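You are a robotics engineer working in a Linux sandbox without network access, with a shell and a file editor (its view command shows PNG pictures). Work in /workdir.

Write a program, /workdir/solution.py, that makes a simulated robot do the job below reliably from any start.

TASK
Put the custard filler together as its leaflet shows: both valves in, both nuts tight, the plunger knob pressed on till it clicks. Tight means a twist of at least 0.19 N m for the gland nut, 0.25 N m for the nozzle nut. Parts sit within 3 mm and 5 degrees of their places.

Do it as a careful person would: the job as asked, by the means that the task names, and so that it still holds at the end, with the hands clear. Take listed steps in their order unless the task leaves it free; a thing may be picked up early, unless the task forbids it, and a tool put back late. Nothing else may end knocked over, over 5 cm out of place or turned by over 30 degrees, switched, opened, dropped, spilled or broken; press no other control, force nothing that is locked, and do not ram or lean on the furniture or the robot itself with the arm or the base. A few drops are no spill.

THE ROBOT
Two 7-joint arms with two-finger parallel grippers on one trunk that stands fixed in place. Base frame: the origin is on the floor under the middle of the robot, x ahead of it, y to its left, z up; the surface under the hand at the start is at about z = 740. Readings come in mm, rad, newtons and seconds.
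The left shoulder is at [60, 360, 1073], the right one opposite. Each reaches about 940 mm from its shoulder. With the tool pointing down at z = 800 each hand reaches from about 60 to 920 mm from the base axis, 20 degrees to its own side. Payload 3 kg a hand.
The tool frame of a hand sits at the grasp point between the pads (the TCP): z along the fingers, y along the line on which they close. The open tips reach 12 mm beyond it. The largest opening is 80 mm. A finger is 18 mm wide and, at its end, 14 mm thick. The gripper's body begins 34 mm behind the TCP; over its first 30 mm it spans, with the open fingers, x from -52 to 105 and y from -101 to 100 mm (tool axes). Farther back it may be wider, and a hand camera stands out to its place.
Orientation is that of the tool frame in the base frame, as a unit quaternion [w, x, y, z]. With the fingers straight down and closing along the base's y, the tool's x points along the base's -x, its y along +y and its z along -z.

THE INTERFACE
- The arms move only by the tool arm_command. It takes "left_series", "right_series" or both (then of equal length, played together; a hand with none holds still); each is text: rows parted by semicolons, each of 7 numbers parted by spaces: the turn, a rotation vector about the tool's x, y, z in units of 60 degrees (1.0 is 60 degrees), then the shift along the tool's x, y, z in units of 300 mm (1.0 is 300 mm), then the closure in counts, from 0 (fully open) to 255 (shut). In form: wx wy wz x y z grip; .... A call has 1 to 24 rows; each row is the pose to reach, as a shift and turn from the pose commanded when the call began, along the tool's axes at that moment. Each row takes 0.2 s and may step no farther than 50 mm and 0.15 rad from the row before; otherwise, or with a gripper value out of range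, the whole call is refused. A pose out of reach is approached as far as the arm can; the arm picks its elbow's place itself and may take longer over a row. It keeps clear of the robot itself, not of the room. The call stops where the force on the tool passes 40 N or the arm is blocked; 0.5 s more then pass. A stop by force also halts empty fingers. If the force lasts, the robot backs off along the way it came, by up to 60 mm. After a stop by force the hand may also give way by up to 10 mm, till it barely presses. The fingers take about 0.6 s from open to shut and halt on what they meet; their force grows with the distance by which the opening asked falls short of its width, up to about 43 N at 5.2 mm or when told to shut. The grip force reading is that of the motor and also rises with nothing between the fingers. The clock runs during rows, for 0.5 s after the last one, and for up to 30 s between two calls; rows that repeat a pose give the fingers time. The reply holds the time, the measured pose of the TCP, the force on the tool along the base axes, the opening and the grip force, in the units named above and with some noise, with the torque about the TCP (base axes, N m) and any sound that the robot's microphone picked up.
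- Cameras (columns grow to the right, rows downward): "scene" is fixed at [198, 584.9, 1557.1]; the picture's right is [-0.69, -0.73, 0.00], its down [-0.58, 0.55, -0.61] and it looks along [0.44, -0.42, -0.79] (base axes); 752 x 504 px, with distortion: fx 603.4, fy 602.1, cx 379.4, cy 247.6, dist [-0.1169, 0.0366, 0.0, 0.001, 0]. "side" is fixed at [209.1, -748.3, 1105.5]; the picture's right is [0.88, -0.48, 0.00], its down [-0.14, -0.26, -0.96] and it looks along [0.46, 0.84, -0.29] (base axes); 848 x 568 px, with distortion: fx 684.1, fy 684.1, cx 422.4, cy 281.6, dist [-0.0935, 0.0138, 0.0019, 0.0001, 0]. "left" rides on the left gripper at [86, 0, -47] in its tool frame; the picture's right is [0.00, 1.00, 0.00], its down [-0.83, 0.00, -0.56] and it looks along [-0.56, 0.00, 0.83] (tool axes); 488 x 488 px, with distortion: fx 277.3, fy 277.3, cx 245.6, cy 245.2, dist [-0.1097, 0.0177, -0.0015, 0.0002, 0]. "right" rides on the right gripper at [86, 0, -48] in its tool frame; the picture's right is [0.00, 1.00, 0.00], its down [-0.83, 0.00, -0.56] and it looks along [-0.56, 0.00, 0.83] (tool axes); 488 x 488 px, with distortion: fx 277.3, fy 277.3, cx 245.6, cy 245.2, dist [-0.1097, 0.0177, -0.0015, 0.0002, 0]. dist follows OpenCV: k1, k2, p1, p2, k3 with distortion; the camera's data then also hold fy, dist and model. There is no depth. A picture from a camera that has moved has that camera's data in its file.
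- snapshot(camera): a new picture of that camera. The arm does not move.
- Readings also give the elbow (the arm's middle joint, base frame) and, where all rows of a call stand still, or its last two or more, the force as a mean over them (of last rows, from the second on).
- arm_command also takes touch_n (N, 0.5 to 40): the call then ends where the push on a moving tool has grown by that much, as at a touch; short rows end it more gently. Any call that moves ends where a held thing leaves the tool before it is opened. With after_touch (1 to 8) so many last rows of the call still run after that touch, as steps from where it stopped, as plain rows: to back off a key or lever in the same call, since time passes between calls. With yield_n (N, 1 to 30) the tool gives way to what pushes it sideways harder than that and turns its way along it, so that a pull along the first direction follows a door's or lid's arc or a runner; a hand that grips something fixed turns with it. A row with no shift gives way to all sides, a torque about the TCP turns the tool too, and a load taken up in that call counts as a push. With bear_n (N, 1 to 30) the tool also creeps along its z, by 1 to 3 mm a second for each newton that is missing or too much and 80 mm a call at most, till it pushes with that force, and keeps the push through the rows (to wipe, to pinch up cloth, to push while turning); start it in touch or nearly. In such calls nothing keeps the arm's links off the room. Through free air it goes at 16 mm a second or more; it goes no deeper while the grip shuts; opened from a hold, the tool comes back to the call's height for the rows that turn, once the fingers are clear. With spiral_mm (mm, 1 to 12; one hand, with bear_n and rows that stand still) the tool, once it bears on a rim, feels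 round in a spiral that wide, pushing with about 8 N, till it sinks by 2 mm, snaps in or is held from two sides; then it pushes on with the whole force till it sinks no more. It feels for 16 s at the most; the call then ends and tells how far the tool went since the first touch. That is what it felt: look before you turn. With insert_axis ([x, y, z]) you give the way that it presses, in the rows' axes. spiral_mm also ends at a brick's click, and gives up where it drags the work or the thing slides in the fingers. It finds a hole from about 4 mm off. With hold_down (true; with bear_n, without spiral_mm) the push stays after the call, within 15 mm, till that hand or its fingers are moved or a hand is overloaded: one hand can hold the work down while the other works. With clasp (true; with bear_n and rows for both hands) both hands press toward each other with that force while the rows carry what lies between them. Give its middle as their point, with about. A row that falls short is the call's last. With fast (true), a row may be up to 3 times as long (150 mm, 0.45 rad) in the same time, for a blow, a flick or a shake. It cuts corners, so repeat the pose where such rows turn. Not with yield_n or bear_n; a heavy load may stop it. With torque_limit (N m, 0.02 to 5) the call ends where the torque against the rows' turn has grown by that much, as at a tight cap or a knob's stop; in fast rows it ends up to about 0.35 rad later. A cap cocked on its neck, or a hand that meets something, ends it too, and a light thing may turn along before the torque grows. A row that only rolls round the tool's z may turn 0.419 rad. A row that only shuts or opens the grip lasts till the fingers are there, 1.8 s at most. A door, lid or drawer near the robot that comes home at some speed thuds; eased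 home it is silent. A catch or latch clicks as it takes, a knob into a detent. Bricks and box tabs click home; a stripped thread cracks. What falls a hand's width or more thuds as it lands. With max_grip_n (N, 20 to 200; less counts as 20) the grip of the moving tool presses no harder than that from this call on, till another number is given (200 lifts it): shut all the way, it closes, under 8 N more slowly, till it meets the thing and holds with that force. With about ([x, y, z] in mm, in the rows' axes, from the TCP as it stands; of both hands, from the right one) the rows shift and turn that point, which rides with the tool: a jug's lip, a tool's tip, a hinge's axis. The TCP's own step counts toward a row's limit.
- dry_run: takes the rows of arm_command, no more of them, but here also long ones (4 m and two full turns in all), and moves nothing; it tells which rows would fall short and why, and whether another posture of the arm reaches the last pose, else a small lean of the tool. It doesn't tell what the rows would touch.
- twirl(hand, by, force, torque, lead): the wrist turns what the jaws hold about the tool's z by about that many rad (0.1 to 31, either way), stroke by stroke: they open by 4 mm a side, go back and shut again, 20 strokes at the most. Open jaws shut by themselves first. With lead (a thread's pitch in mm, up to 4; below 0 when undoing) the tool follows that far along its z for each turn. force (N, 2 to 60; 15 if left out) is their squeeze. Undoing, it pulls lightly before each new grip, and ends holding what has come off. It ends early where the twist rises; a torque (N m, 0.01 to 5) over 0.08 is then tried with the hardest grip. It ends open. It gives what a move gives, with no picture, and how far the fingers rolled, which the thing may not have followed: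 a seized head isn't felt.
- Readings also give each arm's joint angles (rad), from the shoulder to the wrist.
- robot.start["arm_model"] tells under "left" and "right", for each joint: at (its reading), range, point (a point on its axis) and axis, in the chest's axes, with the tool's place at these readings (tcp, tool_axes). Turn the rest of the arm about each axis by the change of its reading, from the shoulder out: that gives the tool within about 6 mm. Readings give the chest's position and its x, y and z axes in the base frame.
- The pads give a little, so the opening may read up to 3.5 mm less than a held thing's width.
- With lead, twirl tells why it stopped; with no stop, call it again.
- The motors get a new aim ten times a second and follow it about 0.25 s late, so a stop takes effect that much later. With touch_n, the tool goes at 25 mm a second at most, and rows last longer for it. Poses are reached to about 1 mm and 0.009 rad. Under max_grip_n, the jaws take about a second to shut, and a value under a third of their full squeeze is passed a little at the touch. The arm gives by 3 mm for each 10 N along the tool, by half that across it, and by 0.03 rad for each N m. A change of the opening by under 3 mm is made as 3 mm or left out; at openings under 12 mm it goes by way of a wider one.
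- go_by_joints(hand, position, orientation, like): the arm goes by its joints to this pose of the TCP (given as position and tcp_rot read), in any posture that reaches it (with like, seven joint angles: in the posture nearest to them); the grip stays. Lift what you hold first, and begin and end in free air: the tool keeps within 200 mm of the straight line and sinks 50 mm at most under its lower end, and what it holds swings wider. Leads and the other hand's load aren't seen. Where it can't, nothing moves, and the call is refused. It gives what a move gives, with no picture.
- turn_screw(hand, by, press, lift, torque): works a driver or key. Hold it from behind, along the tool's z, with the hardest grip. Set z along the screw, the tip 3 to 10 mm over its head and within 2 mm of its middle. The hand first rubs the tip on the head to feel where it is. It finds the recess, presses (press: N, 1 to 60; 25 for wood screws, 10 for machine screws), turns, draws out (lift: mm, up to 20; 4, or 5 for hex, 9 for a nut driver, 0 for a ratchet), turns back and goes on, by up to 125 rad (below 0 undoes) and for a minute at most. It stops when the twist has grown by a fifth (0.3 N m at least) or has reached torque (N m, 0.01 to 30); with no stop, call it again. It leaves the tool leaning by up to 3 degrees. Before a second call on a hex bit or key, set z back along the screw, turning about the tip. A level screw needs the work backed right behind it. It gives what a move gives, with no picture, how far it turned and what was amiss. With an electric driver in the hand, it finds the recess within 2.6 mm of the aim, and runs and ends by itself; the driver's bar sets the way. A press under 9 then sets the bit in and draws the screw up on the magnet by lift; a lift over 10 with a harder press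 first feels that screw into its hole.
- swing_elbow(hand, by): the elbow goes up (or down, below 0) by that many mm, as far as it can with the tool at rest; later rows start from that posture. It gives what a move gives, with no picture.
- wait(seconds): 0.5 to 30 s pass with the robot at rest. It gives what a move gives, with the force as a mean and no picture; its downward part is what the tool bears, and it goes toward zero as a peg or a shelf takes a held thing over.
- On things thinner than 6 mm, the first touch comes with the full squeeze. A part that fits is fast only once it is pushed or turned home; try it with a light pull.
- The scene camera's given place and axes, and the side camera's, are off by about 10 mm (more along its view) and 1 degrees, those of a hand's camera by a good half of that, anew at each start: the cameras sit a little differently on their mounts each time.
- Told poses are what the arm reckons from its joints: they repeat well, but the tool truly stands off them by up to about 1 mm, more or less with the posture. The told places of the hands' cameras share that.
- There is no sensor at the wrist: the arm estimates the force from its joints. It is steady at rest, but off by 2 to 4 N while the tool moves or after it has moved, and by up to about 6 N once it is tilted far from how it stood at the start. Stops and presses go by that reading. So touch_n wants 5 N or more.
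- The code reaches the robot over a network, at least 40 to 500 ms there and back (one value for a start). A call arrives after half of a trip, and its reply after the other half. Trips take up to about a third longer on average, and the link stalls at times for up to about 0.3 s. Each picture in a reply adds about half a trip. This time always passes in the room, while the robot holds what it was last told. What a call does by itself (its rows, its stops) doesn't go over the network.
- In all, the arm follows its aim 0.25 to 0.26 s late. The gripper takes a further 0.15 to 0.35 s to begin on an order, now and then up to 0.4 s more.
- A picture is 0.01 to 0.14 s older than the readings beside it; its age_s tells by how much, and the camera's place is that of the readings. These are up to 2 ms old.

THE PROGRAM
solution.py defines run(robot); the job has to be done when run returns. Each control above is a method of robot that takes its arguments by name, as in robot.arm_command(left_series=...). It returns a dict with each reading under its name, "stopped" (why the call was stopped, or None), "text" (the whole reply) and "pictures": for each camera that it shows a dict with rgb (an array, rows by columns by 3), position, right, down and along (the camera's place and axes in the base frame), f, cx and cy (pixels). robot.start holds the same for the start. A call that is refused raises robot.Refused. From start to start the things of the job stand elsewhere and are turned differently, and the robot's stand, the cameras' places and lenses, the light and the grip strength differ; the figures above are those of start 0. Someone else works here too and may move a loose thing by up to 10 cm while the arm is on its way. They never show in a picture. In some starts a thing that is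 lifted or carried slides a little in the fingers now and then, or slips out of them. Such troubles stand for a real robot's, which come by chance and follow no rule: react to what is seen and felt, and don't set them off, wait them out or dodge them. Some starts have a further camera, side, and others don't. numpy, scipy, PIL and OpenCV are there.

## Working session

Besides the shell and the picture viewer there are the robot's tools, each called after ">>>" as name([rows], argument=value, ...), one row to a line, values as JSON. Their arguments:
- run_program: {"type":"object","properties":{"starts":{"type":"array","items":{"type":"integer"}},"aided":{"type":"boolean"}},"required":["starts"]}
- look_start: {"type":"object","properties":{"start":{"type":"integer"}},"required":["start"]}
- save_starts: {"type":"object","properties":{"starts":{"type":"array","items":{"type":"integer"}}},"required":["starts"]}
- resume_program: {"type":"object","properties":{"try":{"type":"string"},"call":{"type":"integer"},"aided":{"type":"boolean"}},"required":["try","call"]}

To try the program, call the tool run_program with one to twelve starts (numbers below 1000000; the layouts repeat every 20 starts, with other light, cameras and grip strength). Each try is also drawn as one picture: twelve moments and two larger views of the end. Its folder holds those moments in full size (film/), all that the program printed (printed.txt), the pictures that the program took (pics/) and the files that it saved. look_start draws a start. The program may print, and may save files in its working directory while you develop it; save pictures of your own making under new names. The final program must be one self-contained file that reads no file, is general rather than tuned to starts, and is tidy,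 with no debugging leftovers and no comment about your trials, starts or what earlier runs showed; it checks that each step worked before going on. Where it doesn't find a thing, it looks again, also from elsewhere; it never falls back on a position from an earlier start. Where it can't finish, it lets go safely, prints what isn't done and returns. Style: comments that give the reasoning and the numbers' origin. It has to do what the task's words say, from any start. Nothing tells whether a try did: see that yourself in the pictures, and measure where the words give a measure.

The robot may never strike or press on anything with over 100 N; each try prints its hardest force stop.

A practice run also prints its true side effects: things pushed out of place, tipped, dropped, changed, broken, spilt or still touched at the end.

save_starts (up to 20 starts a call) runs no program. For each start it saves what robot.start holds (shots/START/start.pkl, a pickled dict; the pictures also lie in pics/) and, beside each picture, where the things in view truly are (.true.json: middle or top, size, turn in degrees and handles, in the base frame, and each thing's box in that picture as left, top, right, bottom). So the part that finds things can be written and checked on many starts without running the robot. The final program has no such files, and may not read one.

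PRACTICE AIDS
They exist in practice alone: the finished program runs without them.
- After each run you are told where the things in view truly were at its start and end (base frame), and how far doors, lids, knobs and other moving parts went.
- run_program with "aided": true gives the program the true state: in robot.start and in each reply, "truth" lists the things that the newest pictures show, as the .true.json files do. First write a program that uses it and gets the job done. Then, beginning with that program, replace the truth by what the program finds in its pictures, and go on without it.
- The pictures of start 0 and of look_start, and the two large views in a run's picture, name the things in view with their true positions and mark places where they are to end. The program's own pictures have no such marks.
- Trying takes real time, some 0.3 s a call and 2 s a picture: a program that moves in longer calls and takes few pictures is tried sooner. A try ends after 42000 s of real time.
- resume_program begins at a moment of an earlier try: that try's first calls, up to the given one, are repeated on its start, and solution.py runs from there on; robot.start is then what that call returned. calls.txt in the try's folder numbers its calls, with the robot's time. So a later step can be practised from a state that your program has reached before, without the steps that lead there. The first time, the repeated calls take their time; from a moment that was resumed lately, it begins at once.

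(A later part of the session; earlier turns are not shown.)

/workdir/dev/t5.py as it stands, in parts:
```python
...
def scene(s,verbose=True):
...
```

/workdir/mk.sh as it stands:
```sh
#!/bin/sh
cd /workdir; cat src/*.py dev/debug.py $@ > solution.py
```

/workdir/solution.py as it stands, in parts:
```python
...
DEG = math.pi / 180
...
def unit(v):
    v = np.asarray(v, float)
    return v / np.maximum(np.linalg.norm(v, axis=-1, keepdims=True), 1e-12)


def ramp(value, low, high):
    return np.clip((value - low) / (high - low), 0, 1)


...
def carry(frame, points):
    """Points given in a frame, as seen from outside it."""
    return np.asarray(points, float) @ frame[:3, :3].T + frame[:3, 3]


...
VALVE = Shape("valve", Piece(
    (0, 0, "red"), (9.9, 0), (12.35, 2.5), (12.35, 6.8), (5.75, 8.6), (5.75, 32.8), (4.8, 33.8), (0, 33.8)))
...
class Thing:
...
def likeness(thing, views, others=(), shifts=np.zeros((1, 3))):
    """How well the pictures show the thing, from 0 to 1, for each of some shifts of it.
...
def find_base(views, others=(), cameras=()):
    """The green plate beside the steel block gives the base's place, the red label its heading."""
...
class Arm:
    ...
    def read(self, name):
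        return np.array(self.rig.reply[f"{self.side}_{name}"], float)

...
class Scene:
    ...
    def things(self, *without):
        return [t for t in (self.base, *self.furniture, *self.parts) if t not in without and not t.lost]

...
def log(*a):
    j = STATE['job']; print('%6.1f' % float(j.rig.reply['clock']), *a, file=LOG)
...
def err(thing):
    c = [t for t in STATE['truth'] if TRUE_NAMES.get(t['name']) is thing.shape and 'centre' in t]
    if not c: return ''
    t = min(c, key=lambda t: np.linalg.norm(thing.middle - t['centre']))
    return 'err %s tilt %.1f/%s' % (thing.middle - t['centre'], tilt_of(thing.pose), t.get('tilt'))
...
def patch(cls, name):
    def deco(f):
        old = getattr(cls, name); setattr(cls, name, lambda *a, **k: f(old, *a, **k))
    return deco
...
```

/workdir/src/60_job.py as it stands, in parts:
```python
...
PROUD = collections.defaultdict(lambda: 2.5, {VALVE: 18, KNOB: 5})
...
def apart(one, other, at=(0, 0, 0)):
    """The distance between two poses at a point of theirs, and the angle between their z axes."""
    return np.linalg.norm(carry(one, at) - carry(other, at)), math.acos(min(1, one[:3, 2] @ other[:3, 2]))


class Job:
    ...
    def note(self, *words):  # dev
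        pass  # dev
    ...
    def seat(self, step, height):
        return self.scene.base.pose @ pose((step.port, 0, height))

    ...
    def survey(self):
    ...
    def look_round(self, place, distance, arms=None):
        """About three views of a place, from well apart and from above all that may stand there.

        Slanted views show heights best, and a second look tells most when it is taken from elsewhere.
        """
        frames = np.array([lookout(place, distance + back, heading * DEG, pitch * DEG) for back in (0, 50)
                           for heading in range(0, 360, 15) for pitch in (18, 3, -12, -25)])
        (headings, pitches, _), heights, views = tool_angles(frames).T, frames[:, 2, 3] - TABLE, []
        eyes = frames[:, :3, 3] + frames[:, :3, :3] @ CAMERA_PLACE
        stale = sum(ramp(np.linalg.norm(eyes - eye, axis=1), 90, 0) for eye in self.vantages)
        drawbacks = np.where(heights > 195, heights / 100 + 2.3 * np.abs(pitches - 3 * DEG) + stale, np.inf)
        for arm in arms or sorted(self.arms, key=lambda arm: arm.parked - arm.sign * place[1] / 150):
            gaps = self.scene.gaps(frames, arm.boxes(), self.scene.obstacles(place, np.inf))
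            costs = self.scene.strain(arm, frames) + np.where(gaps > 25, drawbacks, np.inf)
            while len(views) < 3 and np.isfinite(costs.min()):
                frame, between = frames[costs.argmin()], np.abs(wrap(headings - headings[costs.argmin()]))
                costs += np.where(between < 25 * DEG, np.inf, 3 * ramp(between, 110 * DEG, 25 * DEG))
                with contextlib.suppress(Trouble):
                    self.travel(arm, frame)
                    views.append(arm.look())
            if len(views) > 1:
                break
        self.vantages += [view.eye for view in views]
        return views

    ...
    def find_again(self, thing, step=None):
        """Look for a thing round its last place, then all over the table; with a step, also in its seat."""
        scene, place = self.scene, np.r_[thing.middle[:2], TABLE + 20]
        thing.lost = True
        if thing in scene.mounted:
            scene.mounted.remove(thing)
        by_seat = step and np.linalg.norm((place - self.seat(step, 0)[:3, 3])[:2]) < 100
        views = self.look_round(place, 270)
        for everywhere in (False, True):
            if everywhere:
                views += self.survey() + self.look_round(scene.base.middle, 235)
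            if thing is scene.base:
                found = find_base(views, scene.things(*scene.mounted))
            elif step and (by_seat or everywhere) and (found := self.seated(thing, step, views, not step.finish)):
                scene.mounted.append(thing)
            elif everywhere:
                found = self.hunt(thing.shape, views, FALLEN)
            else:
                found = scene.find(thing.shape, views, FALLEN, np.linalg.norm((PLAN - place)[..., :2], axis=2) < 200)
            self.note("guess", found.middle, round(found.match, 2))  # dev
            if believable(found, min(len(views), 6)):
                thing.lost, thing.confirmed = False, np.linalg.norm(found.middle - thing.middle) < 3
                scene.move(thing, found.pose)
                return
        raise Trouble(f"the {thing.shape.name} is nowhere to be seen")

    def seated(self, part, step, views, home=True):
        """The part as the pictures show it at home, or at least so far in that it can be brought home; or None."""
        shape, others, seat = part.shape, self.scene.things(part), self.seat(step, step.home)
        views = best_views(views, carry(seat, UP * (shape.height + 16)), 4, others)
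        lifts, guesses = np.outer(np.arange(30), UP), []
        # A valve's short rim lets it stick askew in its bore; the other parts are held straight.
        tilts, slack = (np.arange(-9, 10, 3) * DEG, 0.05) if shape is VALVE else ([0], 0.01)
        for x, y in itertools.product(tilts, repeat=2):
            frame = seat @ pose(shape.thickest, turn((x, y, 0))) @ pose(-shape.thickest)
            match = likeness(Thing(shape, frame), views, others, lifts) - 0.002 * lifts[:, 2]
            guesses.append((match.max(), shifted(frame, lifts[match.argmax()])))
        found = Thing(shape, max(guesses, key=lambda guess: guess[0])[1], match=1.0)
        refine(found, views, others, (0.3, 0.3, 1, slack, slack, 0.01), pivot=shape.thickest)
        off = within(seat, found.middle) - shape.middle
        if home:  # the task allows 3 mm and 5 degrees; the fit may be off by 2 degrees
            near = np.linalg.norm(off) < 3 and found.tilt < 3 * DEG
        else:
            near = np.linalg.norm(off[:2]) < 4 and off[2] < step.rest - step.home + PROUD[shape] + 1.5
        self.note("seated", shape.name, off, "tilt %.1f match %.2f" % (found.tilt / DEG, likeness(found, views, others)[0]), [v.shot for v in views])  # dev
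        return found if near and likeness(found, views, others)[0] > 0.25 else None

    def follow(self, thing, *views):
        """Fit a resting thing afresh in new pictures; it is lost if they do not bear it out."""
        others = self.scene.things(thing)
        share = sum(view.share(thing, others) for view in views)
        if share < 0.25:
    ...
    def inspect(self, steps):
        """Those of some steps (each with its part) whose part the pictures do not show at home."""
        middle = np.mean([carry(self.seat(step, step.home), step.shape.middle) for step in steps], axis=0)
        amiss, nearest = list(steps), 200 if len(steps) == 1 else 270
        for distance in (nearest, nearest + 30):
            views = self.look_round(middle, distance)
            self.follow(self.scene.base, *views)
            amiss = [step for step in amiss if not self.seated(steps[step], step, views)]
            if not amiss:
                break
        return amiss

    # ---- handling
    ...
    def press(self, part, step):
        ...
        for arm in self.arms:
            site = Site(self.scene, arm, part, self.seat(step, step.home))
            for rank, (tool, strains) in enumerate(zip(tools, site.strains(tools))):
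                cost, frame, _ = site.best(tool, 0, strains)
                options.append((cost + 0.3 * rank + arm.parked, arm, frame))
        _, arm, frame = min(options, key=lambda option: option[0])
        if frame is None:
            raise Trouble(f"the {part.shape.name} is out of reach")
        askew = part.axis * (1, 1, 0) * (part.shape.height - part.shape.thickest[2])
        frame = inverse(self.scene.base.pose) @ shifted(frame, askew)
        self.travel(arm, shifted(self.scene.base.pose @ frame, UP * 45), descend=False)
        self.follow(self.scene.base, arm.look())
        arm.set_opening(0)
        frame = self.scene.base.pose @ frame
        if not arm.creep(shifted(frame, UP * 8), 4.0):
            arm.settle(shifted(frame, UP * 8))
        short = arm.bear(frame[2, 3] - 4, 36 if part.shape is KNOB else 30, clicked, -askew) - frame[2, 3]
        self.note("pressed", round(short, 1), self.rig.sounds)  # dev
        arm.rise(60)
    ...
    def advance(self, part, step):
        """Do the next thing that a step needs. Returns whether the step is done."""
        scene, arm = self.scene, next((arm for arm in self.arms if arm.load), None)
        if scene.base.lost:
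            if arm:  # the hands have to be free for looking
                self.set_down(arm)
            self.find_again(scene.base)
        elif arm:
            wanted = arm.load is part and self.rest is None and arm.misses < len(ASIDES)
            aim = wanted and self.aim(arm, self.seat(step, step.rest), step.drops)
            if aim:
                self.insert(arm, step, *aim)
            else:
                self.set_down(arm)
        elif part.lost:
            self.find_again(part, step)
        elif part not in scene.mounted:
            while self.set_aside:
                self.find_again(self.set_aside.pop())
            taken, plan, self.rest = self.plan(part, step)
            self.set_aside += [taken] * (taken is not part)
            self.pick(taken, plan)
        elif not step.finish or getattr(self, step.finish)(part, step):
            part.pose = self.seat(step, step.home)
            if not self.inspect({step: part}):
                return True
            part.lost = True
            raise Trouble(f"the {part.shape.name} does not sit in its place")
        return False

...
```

```bash
cd /workdir && cat src/50_scene.py src/55_plan.py; sed -n 140,260p src/35_search.py
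```

```text
# ---------------------------------------------------------------- the table and what is on it

BODY_MARGIN = 1.0  # the gripper's body is known less exactly than its fingertips
LEAST_GAP = 1.5
FAR_GAP = 30.0  # gaps are not measured beyond this
MOVED_BY = 100.0  # how far someone may shift a thing unseen
CLOTH_HEIGHT = 55.0  # of a crumpled napkin; taken for anything unknown that covers the table


def box_gaps(frames, boxes, points):
    """For each tool pose, the least distance between the tool's boxes and some points."""
    frames, boxes = frames.astype(np.float32), boxes.astype(np.float32)
    local = (points.astype(np.float32) - frames[:, None, :3, 3]) @ frames[:, :3, :3]
    low, high = boxes[:, 0].min(0) - FAR_GAP, boxes[:, 1].max(0) + FAR_GAP
    which, index = np.nonzero((local[..., 2] < high[2]) & (local[..., 0] > low[0]) & (np.abs(local[..., 1]) < high[1]))
    near, gaps = local[which, index].T.copy(), np.full(len(frames), FAR_GAP ** 2, np.float32)
    squares = [sum(np.maximum(np.maximum(a - p, p - b), 0) ** 2 for p, a, b in zip(near, *bounds)) for bounds in boxes]
    np.minimum.at(gaps, which, np.min(squares, axis=0))
    return np.sqrt(gaps)


class Scene:
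    def __init__(self, views, cameras):
        self.base = find_base(views, cameras=cameras)
        self.leaflet = find_leaflet(views, [self.base])
        self.furniture = [self.leaflet, *find_boards(views, [self.base, self.leaflet])]
        self.top, self.covered = find_table(views)
        self.parts, self.mounted = [], []
        x, y, z = np.moveaxis(within(self.leaflet.pose, PLAN + UP * TABLE), -1, 0)
        known = (np.abs(x) < 290) & (z < 30) | (np.abs(within(self.base.pose, PLAN)[..., :2]) < (170, 110)).all(2)
        # Narrow patches are only places that the hopper has hidden; the others' fringes are blurred.
        cloth = cv2.dilate(cv2.erode(self.covered & cv2.erode(self.top, disc(20)) & ~known, disc(48)), disc(32))
        self.cloth = PLAN[::2, ::2][cloth[::2, ::2] > 0] + UP * (TABLE + CLOTH_HEIGHT)
        in_reach = np.hypot(PLAN[..., 0] - 60, np.abs(PLAN[..., 1]) - 360) < 920  # of a shoulder
        self.area = cv2.dilate(self.top, disc(8)) * (1 - 0.65 * self.covered) * in_reach

    def things(self, *without):
        return [t for t in (self.base, *self.furniture, *self.parts) if t not in without and not t.lost]

    def ground(self, points, margin=0.0):
        """The height of the table or board under each point."""
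        boards = [(np.abs(within(t.pose, points)[..., :2]) < BOARD_HALF + margin).all(-1)
                  for t in self.furniture if t.shape is BOARD]
        return TABLE + BOARD.height * np.any(boards, axis=0)

    def obstacles(self, place, reach, *without):
        """Points on all that stands within reach of a place."""
        points = np.vstack([self.cloth] + [carry(t.pose, t.shape.cloud) for t in self.things(*without)])
        return points[np.linalg.norm(points[:, :2] - place[:2], axis=1) < reach]

    def gaps(self, frames, boxes, obstacles):
        """How far the hand stays from the obstacles and the table at each pose."""
        tips = corners(boxes) @ frames[:, :3, :3].swapaxes(1, 2)
        tips += frames[:, None, :3, 3]
        gaps = np.minimum((tips[..., 2] - self.ground(tips, 2)).min(1), FAR_GAP)
        near = gaps > 0
        if near.any():
            obstacles = obstacles[obstacles[:, 2] > tips[near, :, 2].min() - FAR_GAP]
            gaps[near] = np.minimum(gaps[near], box_gaps(frames[near], boxes, obstacles))
        return gaps

    def strain(self, arm, frames, *without):
        """The arm's strain at each pose; infinite also where the wrist or forearm would touch."""
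        joints, strain = arm.kinematics.solve(frames)
        for setback in arm.setbacks:
            change = inverse(setback) @ frames
            near = np.linalg.norm(frames[:, :2, 3] - setback[:2, 3], axis=1) < 30
            strain += near * ramp(np.linalg.norm(rotvec(change[:, :3, :3]), axis=1), 30 * DEG, 5 * DEG)
        centres, radii = arm.kinematics.balls(joints)
        tall = self.obstacles(frames[0, :3, 3], np.inf, *without)
        gaps = cKDTree(tall[tall[:, 2] > TABLE + 25][::3]).query(centres, distance_upper_bound=100)[0]
        gaps = np.minimum(gaps, centres[..., 2] - TABLE - BOARD.height) - radii
        return np.where(gaps.min(1) > 5, strain, np.inf)

    def passable(self, arm, path):
        """Whether a path clears everything, also if someone has shifted one of the tall things."""
        boxes = arm.boxes()
        tips = corners(boxes) @ path[:, :3, :3].swapaxes(1, 2) + path[:, None, :3, 3]
        for thing in self.things(arm.load, *self.furniture):
            near = np.linalg.norm(tips[..., :2] - thing.middle[:2], axis=2) < thing.shape.size + MOVED_BY
            if (near & (tips[..., 2] < carry(thing.pose, thing.shape.cloud)[:, 2].max() + 12)).any():
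                return False
        return self.gaps(path, boxes, self.obstacles(path[0, :3, 3], np.inf, arm.load)).min() > 20

    def find(self, shape, views, levels, area=1):
        """The best guess for a part that rests at one of some heights above the table."""
        others = self.things()
        part = search(shape, views, others, self.area * area, levels)
        # Shadows can pull a fit a few degrees askew; on level ground the true tilt is known.
        level = np.ptp(self.ground(carry(part.pose, shape.cloud))) == 0
        change = min(np.array([0, 180, *[LYING[shape]] * int(level)]) * DEG - part.tilt, key=abs)
        if not part.match or abs(change) > (11 if level else 4.5) * DEG:
            return part
        pivot, near = carry(part.pose, shape.thickest), best_views(views, part.middle, 6, others)
        frame = pose(pivot, turn(unit(np.cross(UP, part.axis)) * change)) @ pose(-pivot) @ part.pose
        settled = Thing(shape, frame, part.match)
        refine(settled, near, others, (3, 3, 1, 0.0001, 0.0001, 1), (4, 3, 2, 2))
        alike = likeness(settled, near, others)[0] > part.match - 0.03
        return settled if alike or abs(change) < 4.5 * DEG else part

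    def move(self, thing, frame):
        """Note a thing's new pose. What is mounted on the base goes with it."""
        for part in self.mounted if thing is self.base else ():
            part.pose = frame @ inverse(thing.pose) @ part.pose
        thing.pose = frame

    @contextlib.contextmanager
    def supposing(self, thing, frame):
        before, thing.pose = thing.pose, frame
        yield
        thing.pose = before

    def free_spots(self, near, count=5):
        """Places on bare, level wood with the most room round them, close to a given one."""
        taken = self.covered | (self.top == 0)
        points = np.vstack([carry(t.pose, t.shape.pieces[0].rings[:, :3] if t.shape is BOARD else t.shape.cloud)
                            for t in self.things()])
        cells = ((points[:, :2] - PLAN[0, 0, :2]) / CELL).round().astype(int)
        taken[tuple(cells[((cells >= 0) & (cells < taken.shape)).all(1)].T)] = 1
        room = cv2.distanceTransform(np.uint8(taken == 0), cv2.DIST_L2, 5) * CELL
        merit = np.minimum(room, 75) - np.linalg.norm((PLAN[..., :2] - near) * (0.15, 0.07), axis=2)
        places = [PLAN[cell] for cell in peaks(merit, 100, count) if room[cell] > 40]
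        return [place + UP * self.ground(place) for place in places]


# ---------------------------------------------------------------- grasps

# Where each part can be gripped: from and to what height, and the diameter there.
GRIPS = {VALVE: [(9, 33, 11.5), (2, 7.5, 24.7)], NOZZLE: [(52, 77, 8.2), (10.5, 25, 23.4)],
         NOZZLE_NUT: [(0.5, 16.5, 46.4)], PLUNGER: [(68, 99, 11.7), (20, 50, 11.7), (3, 18, 25.8)],
         GLAND_NUT: [(0.5, 16.5, 46.2)], COLLAR: [(0.5, 14.5, 24.6)], KNOB: [(18, 28, 43.1)],
         HOPPER: [(100, 131, 57.8)], LID: [(11.5, 27.5, 19.3), (6.5, 11.5, 58.9)]}
LEANS = np.r_[0, np.outer((10, 20, 30, 40, 50, 58, 66, 74, 90, 105, 120, 135, 150, 162), (-1, 1)).ravel(), 180] * DEG
PAD_MIDDLE, PAD_HALF = np.array([0, 0, 2.0]), np.array([9.0, 10.0])
PICK_PLAY, RELEASE_PLAY = (16.0, 9.0), 8.0  # how much wider than the part the fingers open

Grasp = collections.namedtuple("Grasp", "cost lean pose width")  # pose: of the tool in the part's frame
Plan = collections.namedtuple("Plan", "cost arm grasp frame opening")


def spins(step=15):
    return np.array([pose(axes=turn(UP * angle * DEG)) for angle in np.arange(0, 360, step)])


def grip_pose(height, lean, across=0.0):
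    """The tool in a part's frame, leaning against its axis, with the pads' middle at some height."""
    axes = tool_axes(0, lean)
    return pose((across, 0, height) - axes @ PAD_MIDDLE, axes)


@functools.cache
def grasps(shape, zone, lean, fine=1):
    """Ways to hold a part by one zone at one lean, with its axis between the pads; the best first."""
    low, high, width = zone
    ways = []
    heights = np.arange(high + 6, low - 4, -(high - low) / 7 / fine)
    for across, height in itertools.product(np.arange(-9, 9.1, 3 / fine), heights):
        frame = grip_pose(height, lean, across)
        # The hold is the length of the line of contact, which counts less near a pad's border.
        contact = within(frame, UP * np.arange(low, high, 0.5)[:, None]) - PAD_MIDDLE
        hold = 0.5 * ramp((PAD_HALF - np.abs(contact[:, ::2])).min(1), 0, 4).sum()
        if hold > 3:
            ways.append(Grasp(12 / min(hold, 13) + 0.01 * abs(across) + 1.5 * min(abs(lean), 1), lean, frame, width))
    gaps = box_gaps(np.array([way.pose for way in ways]), hand_boxes(width + 4, BODY_MARGIN), shape.cloud)
    return sorted((way for way, gap in zip(ways, gaps) if gap >= LEAST_GAP), key=lambda way: way.cost)


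def levelled(frame):
    """A part's pose, turned about its own axis so that its y is level."""
    across = unit(np.cross(UP, frame[:3, 2]) + (0, 1e-6, 0))
    return pose(frame[:3, 3], Rotation.from_matrix(
        np.column_stack([np.cross(across, frame[:3, 2]), across, frame[:3, 2]])).as_matrix())


def tightness(gaps):
    """The cost of passing close by something."""
    return np.where(gaps >= LEAST_GAP, 3 / np.maximum(gaps, LEAST_GAP) + ramp(gaps, 12, 0), np.inf)


class Site:
    """A pose at which a part is picked up or put down, with the costs of the hand's ways round it."""

    def __init__(self, scene, arm, part, frame, drops=(0,)):
        self.scene, self.arm, self.part, self.drops = scene, arm, part, np.array(drops)
        self.frames = levelled(frame) @ spins()
        self.obstacles = scene.obstacles(carry(frame, part.shape.middle), 230, part)
        self.everything = np.vstack([self.obstacles, carry(frame, part.shape.cloud)])

    def strains(self, tools):
        """Costs for each of some tool poses in the part's frame and each spin, there and 100 mm higher."""
        frames = (self.frames @ np.array(tools)[:, None]).reshape(-1, 4, 4)
        costs = np.full(len(frames), np.inf)
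        # The fingers have to point downward and close about level.
        usable = (frames[:, 2, 2] < -0.25) & (np.abs(frames[:, 2, 1]) < 0.5)
        if usable.any():
            low = frames[usable]
            strain = self.scene.strain(self.arm, np.vstack([low, shifted(low, UP * 100)]), self.part)
            costs[usable] = strain.reshape(2, -1).max(0) + 1 + low[:, 2, 2] + np.abs(low[:, 2, 1])
            costs[usable] += 0.05 * np.abs(wrap(tool_angles(low)[:, 0] - self.arm.kinematics.azimuth(low[:, :3, 3])))
        return costs.reshape(len(tools), -1)

    def open_above(self, frame, boxes):
        """Whether the hand can come straight down to a pose, or has to pass something that overhangs."""
        way = np.array([shifted(frame, UP * lift) for lift in (8, 16, 28, 44, 64)])
        return box_gaps(way, boxes, self.everything).min() > 0.5

    def best(self, tool, opening, strains):
        """The cost, tool pose and height of letting go for the best spin of one grasp."""
        usable = np.isfinite(strains)
        frames, boxes = self.frames[usable] @ tool, hand_boxes(opening, BODY_MARGIN)
        best = np.inf, None, None
        for drop in self.drops if usable.any() else ():
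            gaps = self.scene.gaps(shifted(frames, UP * drop), boxes, self.obstacles)
            costs = strains[usable] + tightness(gaps) + 0.4 * drop
            if costs.min() < best[0] and self.open_above(shifted(frames[costs.argmin()], UP * drop), boxes):
                best = costs.min(), frames[costs.argmin()], drop
            if gaps.max() > 4:
                break
        return best


def plan_transfer(scene, arms, part, target, drops=(0,)):
    """The best way for an arm to take a part from where it rests to a target pose, or None."""
    kinds = list(itertools.product(GRIPS[part.shape], LEANS))
    typical = [grip_pose((low + high) / 2, lean) for (low, high, _), lean in kinds]
    faces = [part.pose]
    if part.shape is COLLAR:  # it fits either way up
        faces.append(part.pose @ pose(UP * COLLAR.height, turn((math.pi, 0, 0))))
    options = []
    for arm, face in itertools.product(arms, faces):
        sites = Site(scene, arm, part, face), Site(scene, arm, part, target, drops)
        for kind, *strains in zip(kinds, *(site.strains(typical) for site in sites)):
            least = sum(strain.min() for strain in strains)
            if np.isfinite(least):
                options += [(way.cost + least, way, sites, strains) for way in grasps(part.shape, *kind)]
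    best = Plan(np.inf, None, None, None, None)
    for least, way, (source, goal), (picking, placing) in sorted(options, key=lambda option: option[0]):
        if least + 1 >= best.cost:
            break
        for penalty, play in enumerate(PICK_PLAY):
            cost, frame, _ = source.best(way.pose, way.width + play, picking)
            cost += way.cost + penalty
            if cost + placing.min() < best.cost:
                cost += goal.best(way.pose, way.width + RELEASE_PLAY, placing)[0]
                if cost < best.cost:
                    best = Plan(cost, source.arm, way, frame, way.width + play)
                break
    return best if best.arm else None


def plan_strokes(scene, arms, nut, seat):
    """The arm, the grasp, and the first angle and the span of the best stroke round a nut; or None.

    The nozzle's tip has to pass beside the palm, so the hand leans on its nut, and then the
    barrel leaves it as little as 10 degrees to turn in when it has to lean that way for reach.
    """
    step = 2
    frames = seat @ spins(step)
    obstacles = scene.obstacles(seat[:3, 3], 170, nut)
    core = scene.obstacles(seat[:3, 3], 20, nut)  # stands the same way to the hand at any angle
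    best = np.inf, None
    for lean in np.array([0, 10, -10, 20, -22, -26, -30, -36, -44]) * DEG:
        if 1.5 * abs(lean) + 3 > best[0]:
            break
        strains = [scene.strain(arm, frames @ grip_pose(12, lean), nut) for arm in arms]
        reached = np.isfinite(strains).any(0)
        for way in grasps(nut.shape, GRIPS[nut.shape][0], lean, 2) if reached.any() else ():
            boxes = hand_boxes(way.width + RELEASE_PLAY, BODY_MARGIN)
            if way.cost + 2 > best[0] or scene.gaps(frames[:1] @ way.pose, boxes, core)[0] < LEAST_GAP:
                continue
            gaps = np.zeros(len(frames))
            gaps[reached] = scene.gaps(frames[reached] @ way.pose, boxes, obstacles)
            for arm, strain in zip(arms, strains):
                costs = np.tile(strain + 0.5 * tightness(gaps), 2)
                for span in (8, 10, 12, 14, 18, 24, 32, 44, 60, 80, 104, 136):
                    worst = np.lib.stride_tricks.sliding_window_view(costs, span // step + 1).max(1)
                    cost = way.cost + worst.min() + 120 / span
                    if cost < best[0]:
                        best = cost, (arm, way, (worst.argmin() * step + span) * DEG, span * DEG)
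    return best[1]

def misfit(thing, others):
    """By how much a guess sinks into the table, a board or the base, or floats above all of them."""
    points = carry(thing.pose, thing.shape.cloud)
    floors = np.full((2, len(points)), TABLE)  # with the outlines 4 mm narrower, and 4 mm wider
    for other in others:
        for piece in other.shape.pieces if other.shape in (BASE, BOARD) else ():
            radius, height = piece.profile.max(0)
            outside = (np.abs(within(other.pose, points) - piece.at) - piece.core)[:, :2].max(1) - radius
            floors = np.maximum(floors, (outside < [[-4], [4]]) * (TABLE + height))
    return max((floors[0] - points[:, 2]).max(), (points[:, 2] - floors[1]).min())


def search(shape, views, others, area, levels):
    """Look for a part, standing or lying, within an area of the plan. Returns the best guess."""
    radius = shape.profile[:, 0].max()
    layers = [plan_map(views, shape.paints[0], level + 7) for level in (*levels, levels[-1] + 10)]
    if shape is HOPPER:  # from above, it shows mostly its dark inside
        layers.append((plan_map(views, "bore", levels[0] + 75) + plan_map(views, "bore", levels[0] + 135)) / 2)
    blobs = np.max([roundness(layer, 0.75 * radius / CELL) for layer in layers], axis=0) * area
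    for other in others:
        if other.shape is LEAFLET:
            x, y, z = np.moveaxis(within(other.pose, PLAN + UP * TABLE), -1, 0)
            blobs[(np.abs(x) < 235) & (z < 8)] = 0
        elif other.shape.paints[0] != "wood" and (other.shape is not BASE or max(levels) < 20):
            low = carry(other.pose, other.shape.hull)
            outline = (low[low[:, 2] < TABLE + 40, :2] - PLAN[0, 0, :2])[:, ::-1] / CELL
            if len(outline):
                cv2.fillConvexPoly(blobs, cv2.convexHull(outline.round().astype(np.int32)), 0)
    seeds = [PLAN[cell] for cell in peaks(blobs, 25, 20) if blobs[cell] > max(0.01, 0.15 * blobs.max())]
    steps = np.linspace(-1, 1, 11) * max(10, 0.7 * radius)
    shifts = np.array(list(itertools.product(steps, steps, levels)))
    best = Thing(shape, np.eye(4))
    for batch, tilt in itertools.product((seeds[:6], seeds[6:]), (0, *RESTING_TILTS[shape])):
        # The weaker seeds are tried only if the stronger ones have led to nothing convincing.
        if best.match > SURE and tilt == 0:
            break
        guesses = []
        for seed in batch:
            near = best_views(views, seed + UP * (TABLE + 20), 3, others)
            for frame in rests(shape, seed, tilt):
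                match = likeness(Thing(shape, frame), near, others, shifts)
                guesses.append((match.max(), shifted(frame, shifts[match.argmax()])))
        for _, frame in sorted(guesses, key=lambda guess: -guess[0])[:3]:
            thing = Thing(shape, frame)
            near = best_views(views, thing.middle, 6, others)
            refine(thing, near, others, (8, 8, 4, 0.2, 0.2, 0.2), (5, 4, 3, 3, 2, 2))
            thing.match = likeness(thing, near, others)[0] - 0.12 * ramp(misfit(thing, others), 4, 10)
            if thing.match > best.match and not overlaps(thing, others):
                best = thing
    return best


# Degrees from upright at which a part may rest: on its side, on its head, or against an edge.
RESTING_TILTS = {VALVE: (104,), NOZZLE: (102, 85), NOZZLE_NUT: (22, 90, 180), PLUNGER: (95, 80), COLLAR: (30, 90),
                 GLAND_NUT: (22, 90, 180), KNOB: (22, 63, 100, 140, 180), HOPPER: (90, 180), LID: (22, 139, 180)}
# The tilt of a part that lies on its side on level ground, from the slope of its outline.
LYING = {VALVE: 104, NOZZLE: 102, NOZZLE_NUT: 90, PLUNGER: 95, GLAND_NUT: 90, COLLAR: 90, KNOB: 62, HOPPER: 90,
         LID: 139}


def find_base(views, others=(), cameras=()):
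    """The green plate beside the steel block gives the base's place, the red label its heading."""
    green, red = (plan_map(views, paint, 21) for paint in ("green", "red"))
    match, headings = sweep([(green, (-115, 115), (34, 56), 1), (green, (-115, 115), (-56, -34), 1),
                             (green, (-135, 135), (64, 80), -1), (green, (-135, 135), (-80, -64), -1),
                             (green, (128, 144), (-56, 56), -0.5), (green, (-144, -128), (-56, 56), -0.5),
                             (red, (-28, 28), (-51, -37), 1)], 2 * math.pi)
    base = standing(BASE, next(peaks(match, 1, 1)), headings)
    refine(base, views, others, (20, 20, 2, 0.002, 0.002, 1), (14, 12, 10, 8, 6, 5, 4, 3, 2, 2), cameras=cameras)
    base.match = likeness(base, best_views(views, base.middle, 6), others)[0]
    return base


def find_leaflet(views, others):
    """The leaflet shows as a white strip, 420 mm long, that rises out of the wood."""
    white, wood = plan_map(views, "white", 3), plan_map(views, "wood", 3)
    match, headings = sweep([(white, (-205, 205), (2, 26), 1), (wood, (-205, 205), (-26, -4), 1),
                             (white, (-250, -218), (0, 20), -0.4), (white, (218, 250), (0, 20), -0.4)], 2 * math.pi)
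    guesses = []
    for cell in peaks(match, 60, 6):
        leaflet = standing(LEAFLET, cell, headings)
        leaflet.pose = leaflet.pose @ pose(axes=turn([LEAFLET_LEAN, 0, 0]))
        refine(leaflet, views, others, STANDING, (8, 5, 3, 2), pivot=np.zeros(3))
        leaflet.match = likeness(leaflet, views, others)[0]
        guesses.append(leaflet)
    return max(guesses, key=lambda thing: thing.match)


def find_boards(views, others):
    """The two boards are lighter than the table. Each has a ring, 70 to 75 mm off both middle lines."""
    wood = plan_map(views, "wood", 10)
    light = (2 * plan_map(views, "light wood", 10) - wood) / (wood + 0.05)
    patches = []
    for side, (near, far, weight) in itertools.product((-1, 1), ((124, 139, 1), (141, 154, -1))):
        band = sorted((side * near, side * far))
        patches += [(light, (-125, 125), band, weight), (light, band, (-125, 125), weight)]
    match, headings = sweep(patches, math.pi / 2)
    found = []
    for cell in peaks(match * (cv2.blur(wood, (65, 65)) > 0.6), 270, 2):
        board = standing(BOARD, cell, headings)
        near = best_views(views, board.middle, 6)
        refine(board, near, others, STANDING, (5, 3, 2))
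        rings = [Thing(shape, board.pose @ pose(axes=turn(UP * quarter * math.pi / 2)) @ pose((x, 70, 10)))
                 for shape, x in ((TALL_RING, 75), (LOW_RING, 70)) for quarter in range(4)]
        found += [board, max(rings, key=lambda ring: likeness(ring, near, others)[0])]
    return found


def find_table(views):
    """Two maps: where the table's top is, and where something larger than any part covers it."""
    wood = np.maximum(plan_map(views, "wood", 5), plan_map(views, "wood", 25))
    bare = cv2.morphologyEx(np.uint8(wood > 0.6), cv2.MORPH_OPEN, disc(12))
    outlines = cv2.findContours(bare, cv2.RETR_EXTERNAL, cv2.CHAIN_APPROX_SIMPLE)[0]
    top = cv2.fillConvexPoly(np.zeros_like(bare), cv2.convexHull(max(outlines, key=cv2.contourArea)), 1)
    return top, cv2.dilate(cv2.morphologyEx(np.uint8(wood < 0.4), cv2.MORPH_OPEN, disc(36)), disc(12))
```

```bash
cd /workdir && python - <<'EOF'
p='src/60_job.py'; s=open(p).read()
def rep(a,b):
    global s
    assert s.count(a)==1,(s.count(a),a); s=s.replace(a,b)
rep('''        stale = sum(ramp(np.linalg.norm(eyes - eye, axis=1), 90, 0) for eye in self.vantages)
''','''        stale = np.sqrt(sum(ramp(np.linalg.norm(eyes - eye, axis=1), 90, 0) for eye in self.vantages) / 2)
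''')
rep('''        by_seat = step and np.linalg.norm((place - self.seat(step, 0)[:3, 3])[:2]) < 100
        views = self.look_round(place, 270)
        for everywhere in (False, True):
            if everywhere:
                views += self.survey() + self.look_round(scene.base.middle, 235)
            if thing is scene.base:
                found = find_base(views, scene.things(*scene.mounted))
            elif step and (by_seat or everywhere) and (found := self.seated(thing, step, views, not step.finish)):
                scene.mounted.append(thing)
''','''        by_seat = step and np.linalg.norm((place - self.seat(step, 0)[:3, 3])[:2]) < 100
        views = self.look_round(place, 270)
        for everywhere in (False, True):
            if everywhere:
                views += self.survey() + self.look_round(scene.base.middle, 235)
            found = step and (by_seat or everywhere) and self.seated(thing, step, views)
            if found and (step.finish or self.at_home(found, step)):
                scene.mounted.append(thing)
            elif thing is scene.base:
                found = find_base(views, scene.things(*scene.mounted))
''')
rep('''    def seated(self, part, step, views, home=True):
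        """The part as the pictures show it at home, or at least so far in that it can be brought home; or None."""
''','''    def seated(self, part, step, views):
        """The part as the pictures show it, if it is so far in its port that it can be brought home."""
''')
rep('''            match = likeness(Thing(shape, frame), views, others, lifts) - 0.002 * lifts[:, 2]
''','''            match = likeness(Thing(shape, frame), views, others, lifts) - 0.004 * lifts[:, 2]
''')
rep('''        if home:  # the task allows 3 mm and 5 degrees; the fit may be off by 2 degrees
            near = np.linalg.norm(off) < 3 and found.tilt < 3 * DEG
        else:
            near = np.linalg.norm(off[:2]) < 4 and off[2] < step.rest - step.home + PROUD[shape] + 1.5
        self.note("seated", shape.name, off, "tilt %.1f match %.2f" % (found.tilt / DEG, likeness(found, views, others)[0]), [v.shot for v in views])  # dev
        return found if near and likeness(found, views, others)[0] > 0.25 else None
''','''        near = np.linalg.norm(off[:2]) < 4 and off[2] < step.rest - step.home + PROUD[shape] + 1.5
        self.note("seated", shape.name, off, "tilt %.1f match %.2f" % (found.tilt / DEG, likeness(found, views, others)[0]), "axis", found.axis * 57.3, err(found), [v.shot for v in views])  # dev
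        return found if near and likeness(found, views, others)[0] > 0.25 else None

    def at_home(self, thing, step):
        """The task allows 3 mm and 5 degrees; a fit may be off by 2 degrees."""
        return apart(thing.pose, self.seat(step, step.home), thing.shape.middle)[0] < 3 and thing.tilt < 3 * DEG
''')
rep('''        """Those of some steps (each with its part) whose part the pictures do not show at home."""
        middle = np.mean([carry(self.seat(step, step.home), step.shape.middle) for step in steps], axis=0)
        amiss, nearest = list(steps), 200 if len(steps) == 1 else 270
        for distance in (nearest, nearest + 30):
            views = self.look_round(middle, distance)
            self.follow(self.scene.base, *views)
            amiss = [step for step in amiss if not self.seated(steps[step], step, views)]
            if not amiss:
                break
        return amiss
''','''        """Those of some steps (each with its part) whose part is not seen at home, each with what is seen."""
        middle = np.mean([carry(self.seat(step, step.home), step.shape.middle) for step in steps], axis=0)
        amiss, nearest = steps, 200 if len(steps) == 1 else 270
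        for distance in (nearest, nearest + 30):
            views = self.look_round(middle, distance)
            self.follow(self.scene.base, *views)
            seen = {step: self.seated(steps[step], step, views) for step in amiss}
            amiss = {step: thing for step, thing in seen.items() if not (thing and self.at_home(thing, step))}
            # A second look rules out glare, but a valve that seems askew is as well pressed again.
            if all(thing and thing.shape is VALVE for thing in amiss.values()):
                break
        return amiss
''')
rep('''            if not self.inspect({step: part}):
                return True
            part.lost = True
            raise''','''            amiss = self.inspect({step: part})
            if not amiss:
                return True
            if step.finish and amiss[step]:
                part.pose = amiss[step].pose
            else:
                part.lost = True
            raise''')
rep('''        askew = part.axis * (1, 1, 0) * (part.shape.height - part.shape.thickest[2])
''','''        askew = part.axis * (1, 1, 0) * (part.shape.height - part.shape.thickest[2])
        askew = unit(askew) * min(np.linalg.norm(askew), 3.5)  # the bore leaves no room for more
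''')
open(p,'w').write(s)
EOF
cat > dev/valves.py <<'EOF'

STEPS = STEPS[:2]
_inspect = Job.inspect
Job.inspect = lambda j, steps: _inspect(j, steps) if steps else {}
@patch(Arm, 'bear')
def _(old, arm, *a):
    n = len(JOINTS); r = old(arm, *a); P = np.array([j[3] for j in JOINTS[n:]])
    if len(a) > 2: log('  drift', a[3], ' '.join('%.1f,%.1f' % tuple(p[:2] - P[0, :2]) for p in P))
    return r
EOF
./mk.sh dev/valves.py && python -c "import ast;ast.parse(open('solution.py').read())" && cat dev/oj.py
```

```text
# offline job at a recorded shot
exec(open('/workdir/dev/rv.py').read().split("if __name__")[0]); exec(open('/workdir/dev/t11.py').read().split("if __name__")[0].split("\n",2)[2])
def job_at(run,shot):
    R=record(run); r=R[shot-1]; job=Job(FakeRobot(104)); d=pickle.load(open(f'/workdir/runs/{run}/scene.pkl','rb'))
    v,things=view_of(r); sc=job.scene=Scene.__new__(Scene)
    sc.base, sc.furniture, sc.parts = things[0], things[1:6], things[6:]; sc.leaflet = sc.furniture[0]
    for k in ('top', 'covered', 'cloth', 'area'): setattr(sc, k, d[k])
    sc.mounted = [p for p in sc.parts if np.abs(within(sc.base.pose, p.pose[:3, 3])[1]) < 5 and np.abs(within(sc.base.pose, p.pose[:3, 3])[0]) < 90 and p.pose[2,3]>780]
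    for arm in job.arms:
        f=r['tool'] if arm.side==r['side'] else pose((470,540*arm.sign,1070),tool_axes(0)); arm.parked=arm.side!=r['side']
        job.rig.reply.update({arm.side+'_position':f[:3,3],arm.side+'_tcp_rot':np.roll(Rotation.from_matrix(f[:3,:3]).as_quat(),1),arm.side+'_width':r['width'],arm.side+'_joint angles':arm.kinematics.solve(f[None])[0][0]}); arm.aim=f
    return job,v,r
```

>>> run_program(starts=[612,614,608,601,618,610], aided=true)

```text
start 612: the program ran to its end; ended at 384 s after 256 calls; force stops 0; side effects: none; picture: runs/037_start612/film.png
truly, at the start (base frame, mm): filler pump base middle [793.0, -19.0, 796.0], turned -96.0 degrees; poppet valve middle [884.0, 181.0, 767.0], turned 97.0 degrees; poppet valve middle [695.0, -260.0, 767.0], turned -90.0 degrees; pump plunger middle [627.0, 489.0, 749.0], turned 4.0 degrees; dose collar middle [577.0, -177.0, 747.0], turned -90.0 degrees; filling nozzle middle [697.0, -303.0, 789.0], turned -89.0 degrees; custard hopper middle [732.0, 310.0, 816.0], turned 69.0 degrees; hopper lid middle [601.0, 133.0, 762.0], turned -1.0 degrees; gland nut middle [589.0, 270.0, 758.0], turned -113.0 degrees; plunger knob middle [821.0, -340.0, 766.0], turned -100.0 degrees; nozzle nut middle [724.0, -418.0, 758.0], turned 57.0 degrees; hopper board middle [724.0, 288.0, 755.0], turned -79.0 degrees; nozzle board middle [755.0, -330.0, 747.0], turned -90.0 degrees
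truly, at the end (base frame, mm): filler pump base middle [793.0, -19.0, 796.0], turned -96.0 degrees; poppet valve middle [801.0, 63.0, 805.0], turned 87.0 degrees; poppet valve middle [785.0, -100.0, 805.0], turned -158.0 degrees; pump plunger middle [627.0, 489.0, 749.0], turned 4.0 degrees; dose collar middle [577.0, -177.0, 747.0], turned -90.0 degrees; filling nozzle middle [697.0, -303.0, 789.0], turned -89.0 degrees; custard hopper middle [732.0, 310.0, 816.0], turned 69.0 degrees; hopper lid middle [601.0, 133.0, 762.0], turned -1.0 degrees; gland nut middle [589.0, 270.0, 758.0], turned -113.0 degrees; plunger knob middle [821.0, -340.0, 766.0], turned -100.0 degrees; nozzle nut middle [724.0, -418.0, 758.0], turned 57.0 degrees
The custard filler is put together.

start 614: the program ran to its end; ended at 524 s after 331 calls; force stops 1, the hardest at 40 N; side effects: none; picture: runs/037_start614/film.png
truly, at the start (base frame, mm): filler pump base middle [749.0, 80.0, 796.0], turned 96.0 degrees; poppet valve middle [913.0, 539.0, 750.0], turned 68.0 degrees; poppet valve middle [717.0, -204.0, 767.0], turned 78.0 degrees; pump plunger middle [587.0, 206.0, 790.0], turned -129.0 degrees; dose collar middle [647.0, -27.0, 747.0], turned -143.0 degrees; filling nozzle middle [825.0, -160.0, 789.0], turned -90.0 degrees; custard hopper middle [737.0, 458.0, 816.0], turned -32.0 degrees; hopper lid middle [781.0, 589.0, 763.0], turned -23.0 degrees; gland nut middle [830.0, 410.0, 758.0], turned -131.0 degrees; plunger knob middle [830.0, -260.0, 766.0], turned -90.0 degrees; nozzle nut middle [745.0, -315.0, 758.0], turned -90.0 degrees
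truly, at the end (base frame, mm): filler pump base middle [749.0, 80.0, 796.0], turned 96.0 degrees; poppet valve middle [741.0, 161.0, 805.0], turned 66.0 degrees; poppet valve middle [758.0, -2.0, 805.0], turned 87.0 degrees; pump plunger middle [587.0, 206.0, 790.0], turned -129.0 degrees; dose collar middle [647.0, -27.0, 747.0], turned -143.0 degrees; filling nozzle middle [825.0, -160.0, 789.0], turned -90.0 degrees; custard hopper middle [615.0, 51.0, 806.0], turned -64.0 degrees; hopper lid middle [781.0, 589.0, 763.0], turned -23.0 degrees; gland nut middle [830.0, 410.0, 758.0], turned -131.0 degrees; plunger knob middle [830.0, -260.0, 766.0], turned -90.0 degrees; nozzle nut middle [745.0, -315.0, 758.0], turned -90.0 degrees; hopper board middle [735.0, 438.0, 755.0], turned -86.0 degrees
The custard filler is put together.

start 608: the program ran to its end; ended at 532 s after 311 calls; force stops 0; side effects: none; picture: runs/037_start608/film.png
truly, at the start (base frame, mm): filler pump base middle [684.0, -23.0, 796.0], turned 148.0 degrees; poppet valve middle [483.0, 10.0, 757.0], turned -35.0 degrees; poppet valve middle [606.0, -263.0, 767.0], turned -83.0 degrees; pump plunger middle [587.0, 460.0, 790.0], turned 104.0 degrees; dose collar middle [569.0, -325.0, 757.0], turned 38.0 degrees; filling nozzle middle [710.0, -283.0, 789.0], turned 176.0 degrees; custard hopper middle [704.0, 339.0, 816.0], turned 87.0 degrees; hopper lid middle [625.0, 142.0, 764.0], turned 98.0 degrees; gland nut middle [544.0, 212.0, 758.0], turned -79.0 degrees; plunger knob middle [638.0, -350.0, 766.0], turned -178.0 degrees; nozzle nut middle [674.0, -411.0, 758.0], turned -83.0 degrees; hopper board middle [655.0, 277.0, 755.0], turned -86.0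 degrees; nozzle board middle [674.0, -326.0, 747.0], turned -83.0 degrees; filler leaflet middle [1012.0, 171.0, 873.0], turned -101.0 degrees
truly, at the end (base frame, mm): filler pump base middle [684.0, -23.0, 796.0], turned 148.0 degrees; poppet valve middle [615.0, 20.0, 805.0], turned -21.0 degrees; poppet valve middle [753.0, -67.0, 805.0], turned -81.0 degrees; pump plunger middle [587.0, 460.0, 790.0], turned 104.0 degrees; dose collar middle [569.0, -325.0, 757.0], turned 38.0 degrees; filling nozzle middle [710.0, -283.0, 789.0], turned 176.0 degrees; custard hopper middle [704.0, 339.0, 816.0], turned 87.0 degrees; hopper lid middle [625.0, 142.0, 764.0], turned 98.0 degrees; gland nut middle [544.0, 212.0, 758.0], turned -79.0 degrees; plunger knob middle [638.0, -350.0, 766.0], turned -178.0 degrees; nozzle nut middle [674.0, -411.0, 758.0], turned -83.0 degrees; nozzle board middle [674.0, -326.0, 747.0], turned -83.0 degrees
The custard filler is put together.

start 601: the program ran to its end; ended at 465 s after 278 calls; force stops 0; side effects: none; picture: runs/037_start601/film.png
truly, at the start (base frame, mm): filler pump base middle [762.0, 29.0, 796.0], turned -16.0 degrees; poppet valve middle [737.0, 431.0, 767.0], turned -152.0 degrees; poppet valve middle [760.0, -311.0, 767.0], turned 80.0 degrees; pump plunger middle [871.0, 232.0, 750.0], turned 84.0 degrees; dose collar middle [617.0, -252.0, 757.0], turned -121.0 degrees; filling nozzle middle [706.0, -267.0, 789.0], turned -167.0 degrees; custard hopper middle [739.0, 342.0, 816.0], turned -91.0 degrees; hopper lid middle [558.0, 388.0, 764.0], turned -8.0 degrees; gland nut middle [500.0, 309.0, 748.0], turned -54.0 degrees; plunger knob middle [748.0, -395.0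, 766.0], turned -178.0 degrees; nozzle nut middle [657.0, -411.0, 758.0], turned -38.0 degrees; nozzle board middle [693.0, -334.0, 747.0], turned -93.0 degrees; hopper board middle [673.0, 314.0, 755.0], turned -91.0 degrees
truly, at the end (base frame, mm): filler pump base middle [762.0, 29.0, 796.0], turned -16.0 degrees; poppet valve middle [684.0, 52.0, 805.0], turned -91.0 degrees; poppet valve middle [840.0, 5.0, 805.0], turned -17.0 degrees; pump plunger middle [871.0, 232.0, 750.0], turned 84.0 degrees; dose collar middle [617.0, -252.0, 757.0], turned -121.0 degrees; filling nozzle middle [706.0, -267.0, 789.0], turned -167.0 degrees; custard hopper middle [739.0, 342.0, 816.0], turned -91.0 degrees; hopper lid middle [558.0, 388.0, 764.0], turned -8.0 degrees; gland nut middle [500.0, 309.0, 748.0], turned -54.0 degrees; plunger knob middle [748.0, -395.0, 766.0], turned -178.0 degrees; nozzle nut middle [657.0, -411.0, 758.0], turned -38.0 degrees; nozzle board middle [693.0, -334.0, 747.0], turned -93.0 degrees; hopper board middle [673.0, 314.0, 755.0], turned -91.0 degrees
The custard filler is put together.

start 618: the program ran to its end; ended at 707 s after 365 calls; force stops 0; side effects: none; picture: runs/037_start618/film.png
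truly, at the start (base frame, mm): filler pump base middle [769.0, -79.0, 796.0], turned -101.0 degrees; poppet valve middle [693.0, 112.0, 767.0], turned 84.0 degrees; poppet valve middle [726.0, -344.0, 767.0], turned 158.0 degrees; pump plunger middle [640.0, 29.0, 790.0], turned -81.0 degrees; dose collar middle [588.0, -244.0, 747.0], turned -174.0 degrees; filling nozzle middle [794.0, -328.0, 789.0], turned 126.0 degrees; custard hopper middle [720.0, 203.0, 816.0], turned 31.0 degrees; hopper lid middle [562.0, 231.0, 760.0], turned -61.0 degrees; gland nut middle [565.0, 119.0, 755.0], turned 1.0 degrees; plunger knob middle [766.0, -402.0, 766.0], turned -102.0 degrees; nozzle nut middle [717.0, -474.0, 758.0], turned -66.0 degrees; nozzle board middle [755.0, -380.0, 747.0], turned -90.0 degrees; hopper board middle [720.0, 217.0, 755.0], turned -92.0 degrees
truly, at the end (base frame, mm): filler pump base middle [769.0, -79.0, 796.0], turned -101.0 degrees; poppet valve middle [786.0, 1.0, 805.0], turned 31.0 degrees; poppet valve middle [754.0, -159.0, 805.0], turned 161.0 degrees; pump plunger middle [640.0, 29.0, 790.0], turned -81.0 degrees; dose collar middle [588.0, -244.0, 747.0], turned -174.0 degrees; filling nozzle middle [794.0, -328.0, 789.0], turned 126.0 degrees; custard hopper middle [720.0, 203.0, 816.0], turned 31.0 degrees; hopper lid middle [562.0, 231.0, 760.0], turned -61.0 degrees; gland nut middle [565.0, 119.0, 755.0], turned 1.0 degrees; plunger knob middle [766.0, -402.0, 766.0], turned -102.0 degrees; nozzle nut middle [717.0, -474.0, 758.0], turned -66.0 degrees
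The custard filler is put together.

start 610: the program ran to its end; ended at 476 s after 273 calls; force stops 0; side effects: none; picture: runs/037_start610/film.png
truly, at the start (base frame, mm): filler pump base middle [756.0, 61.0, 796.0], turned 11.0 degrees; poppet valve middle [545.0, 279.0, 757.0], turned 81.0 degrees; poppet valve middle [692.0, -182.0, 767.0], turned -95.0 degrees; pump plunger middle [818.0, 187.0, 790.0], turned 84.0 degrees; dose collar middle [832.0, -95.0, 757.0], turned 22.0 degrees; filling nozzle middle [775.0, -160.0, 789.0], turned -90.0 degrees; custard hopper middle [722.0, 467.0, 816.0], turned 155.0 degrees; hopper lid middle [663.0, 252.0, 764.0], turned 167.0 degrees; gland nut middle [865.0, 313.0, 754.0], turned -110.0 degrees; plunger knob middle [691.0, -255.0, 766.0], turned -89.0 degrees; nozzle nut middle [695.0, -315.0, 758.0], turned -90.0 degrees; hopper board middle [705.0, 390.0, 755.0], turned -90.0 degrees; nozzle board middle [705.0, -230.0, 747.0], turned -90.0 degrees
truly, at the end (base frame, mm): filler pump base middle [756.0, 61.0, 796.0], turned 11.0 degrees; poppet valve middle [837.0, 77.0, 805.0], turned 123.0 degrees; poppet valve middle [676.0, 46.0, 805.0], turned -97.0 degrees; pump plunger middle [818.0, 187.0, 790.0], turned 84.0 degrees; dose collar middle [832.0, -95.0, 757.0], turned 22.0 degrees; filling nozzle middle [775.0, -160.0, 789.0], turned -90.0 degrees; custard hopper middle [722.0, 467.0, 816.0], turned 155.0 degrees; hopper lid middle [663.0, 252.0, 764.0], turned 167.0 degrees; gland nut middle [865.0, 313.0, 754.0], turned -110.0 degrees; plunger knob middle [691.0, -255.0, 766.0], turned -89.0 degrees; nozzle nut middle [695.0, -315.0, 758.0], turned -90.0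 degrees; hopper board middle [705.0, 390.0, 755.0], turned -90.0 degrees
The custard filler is put together.
```

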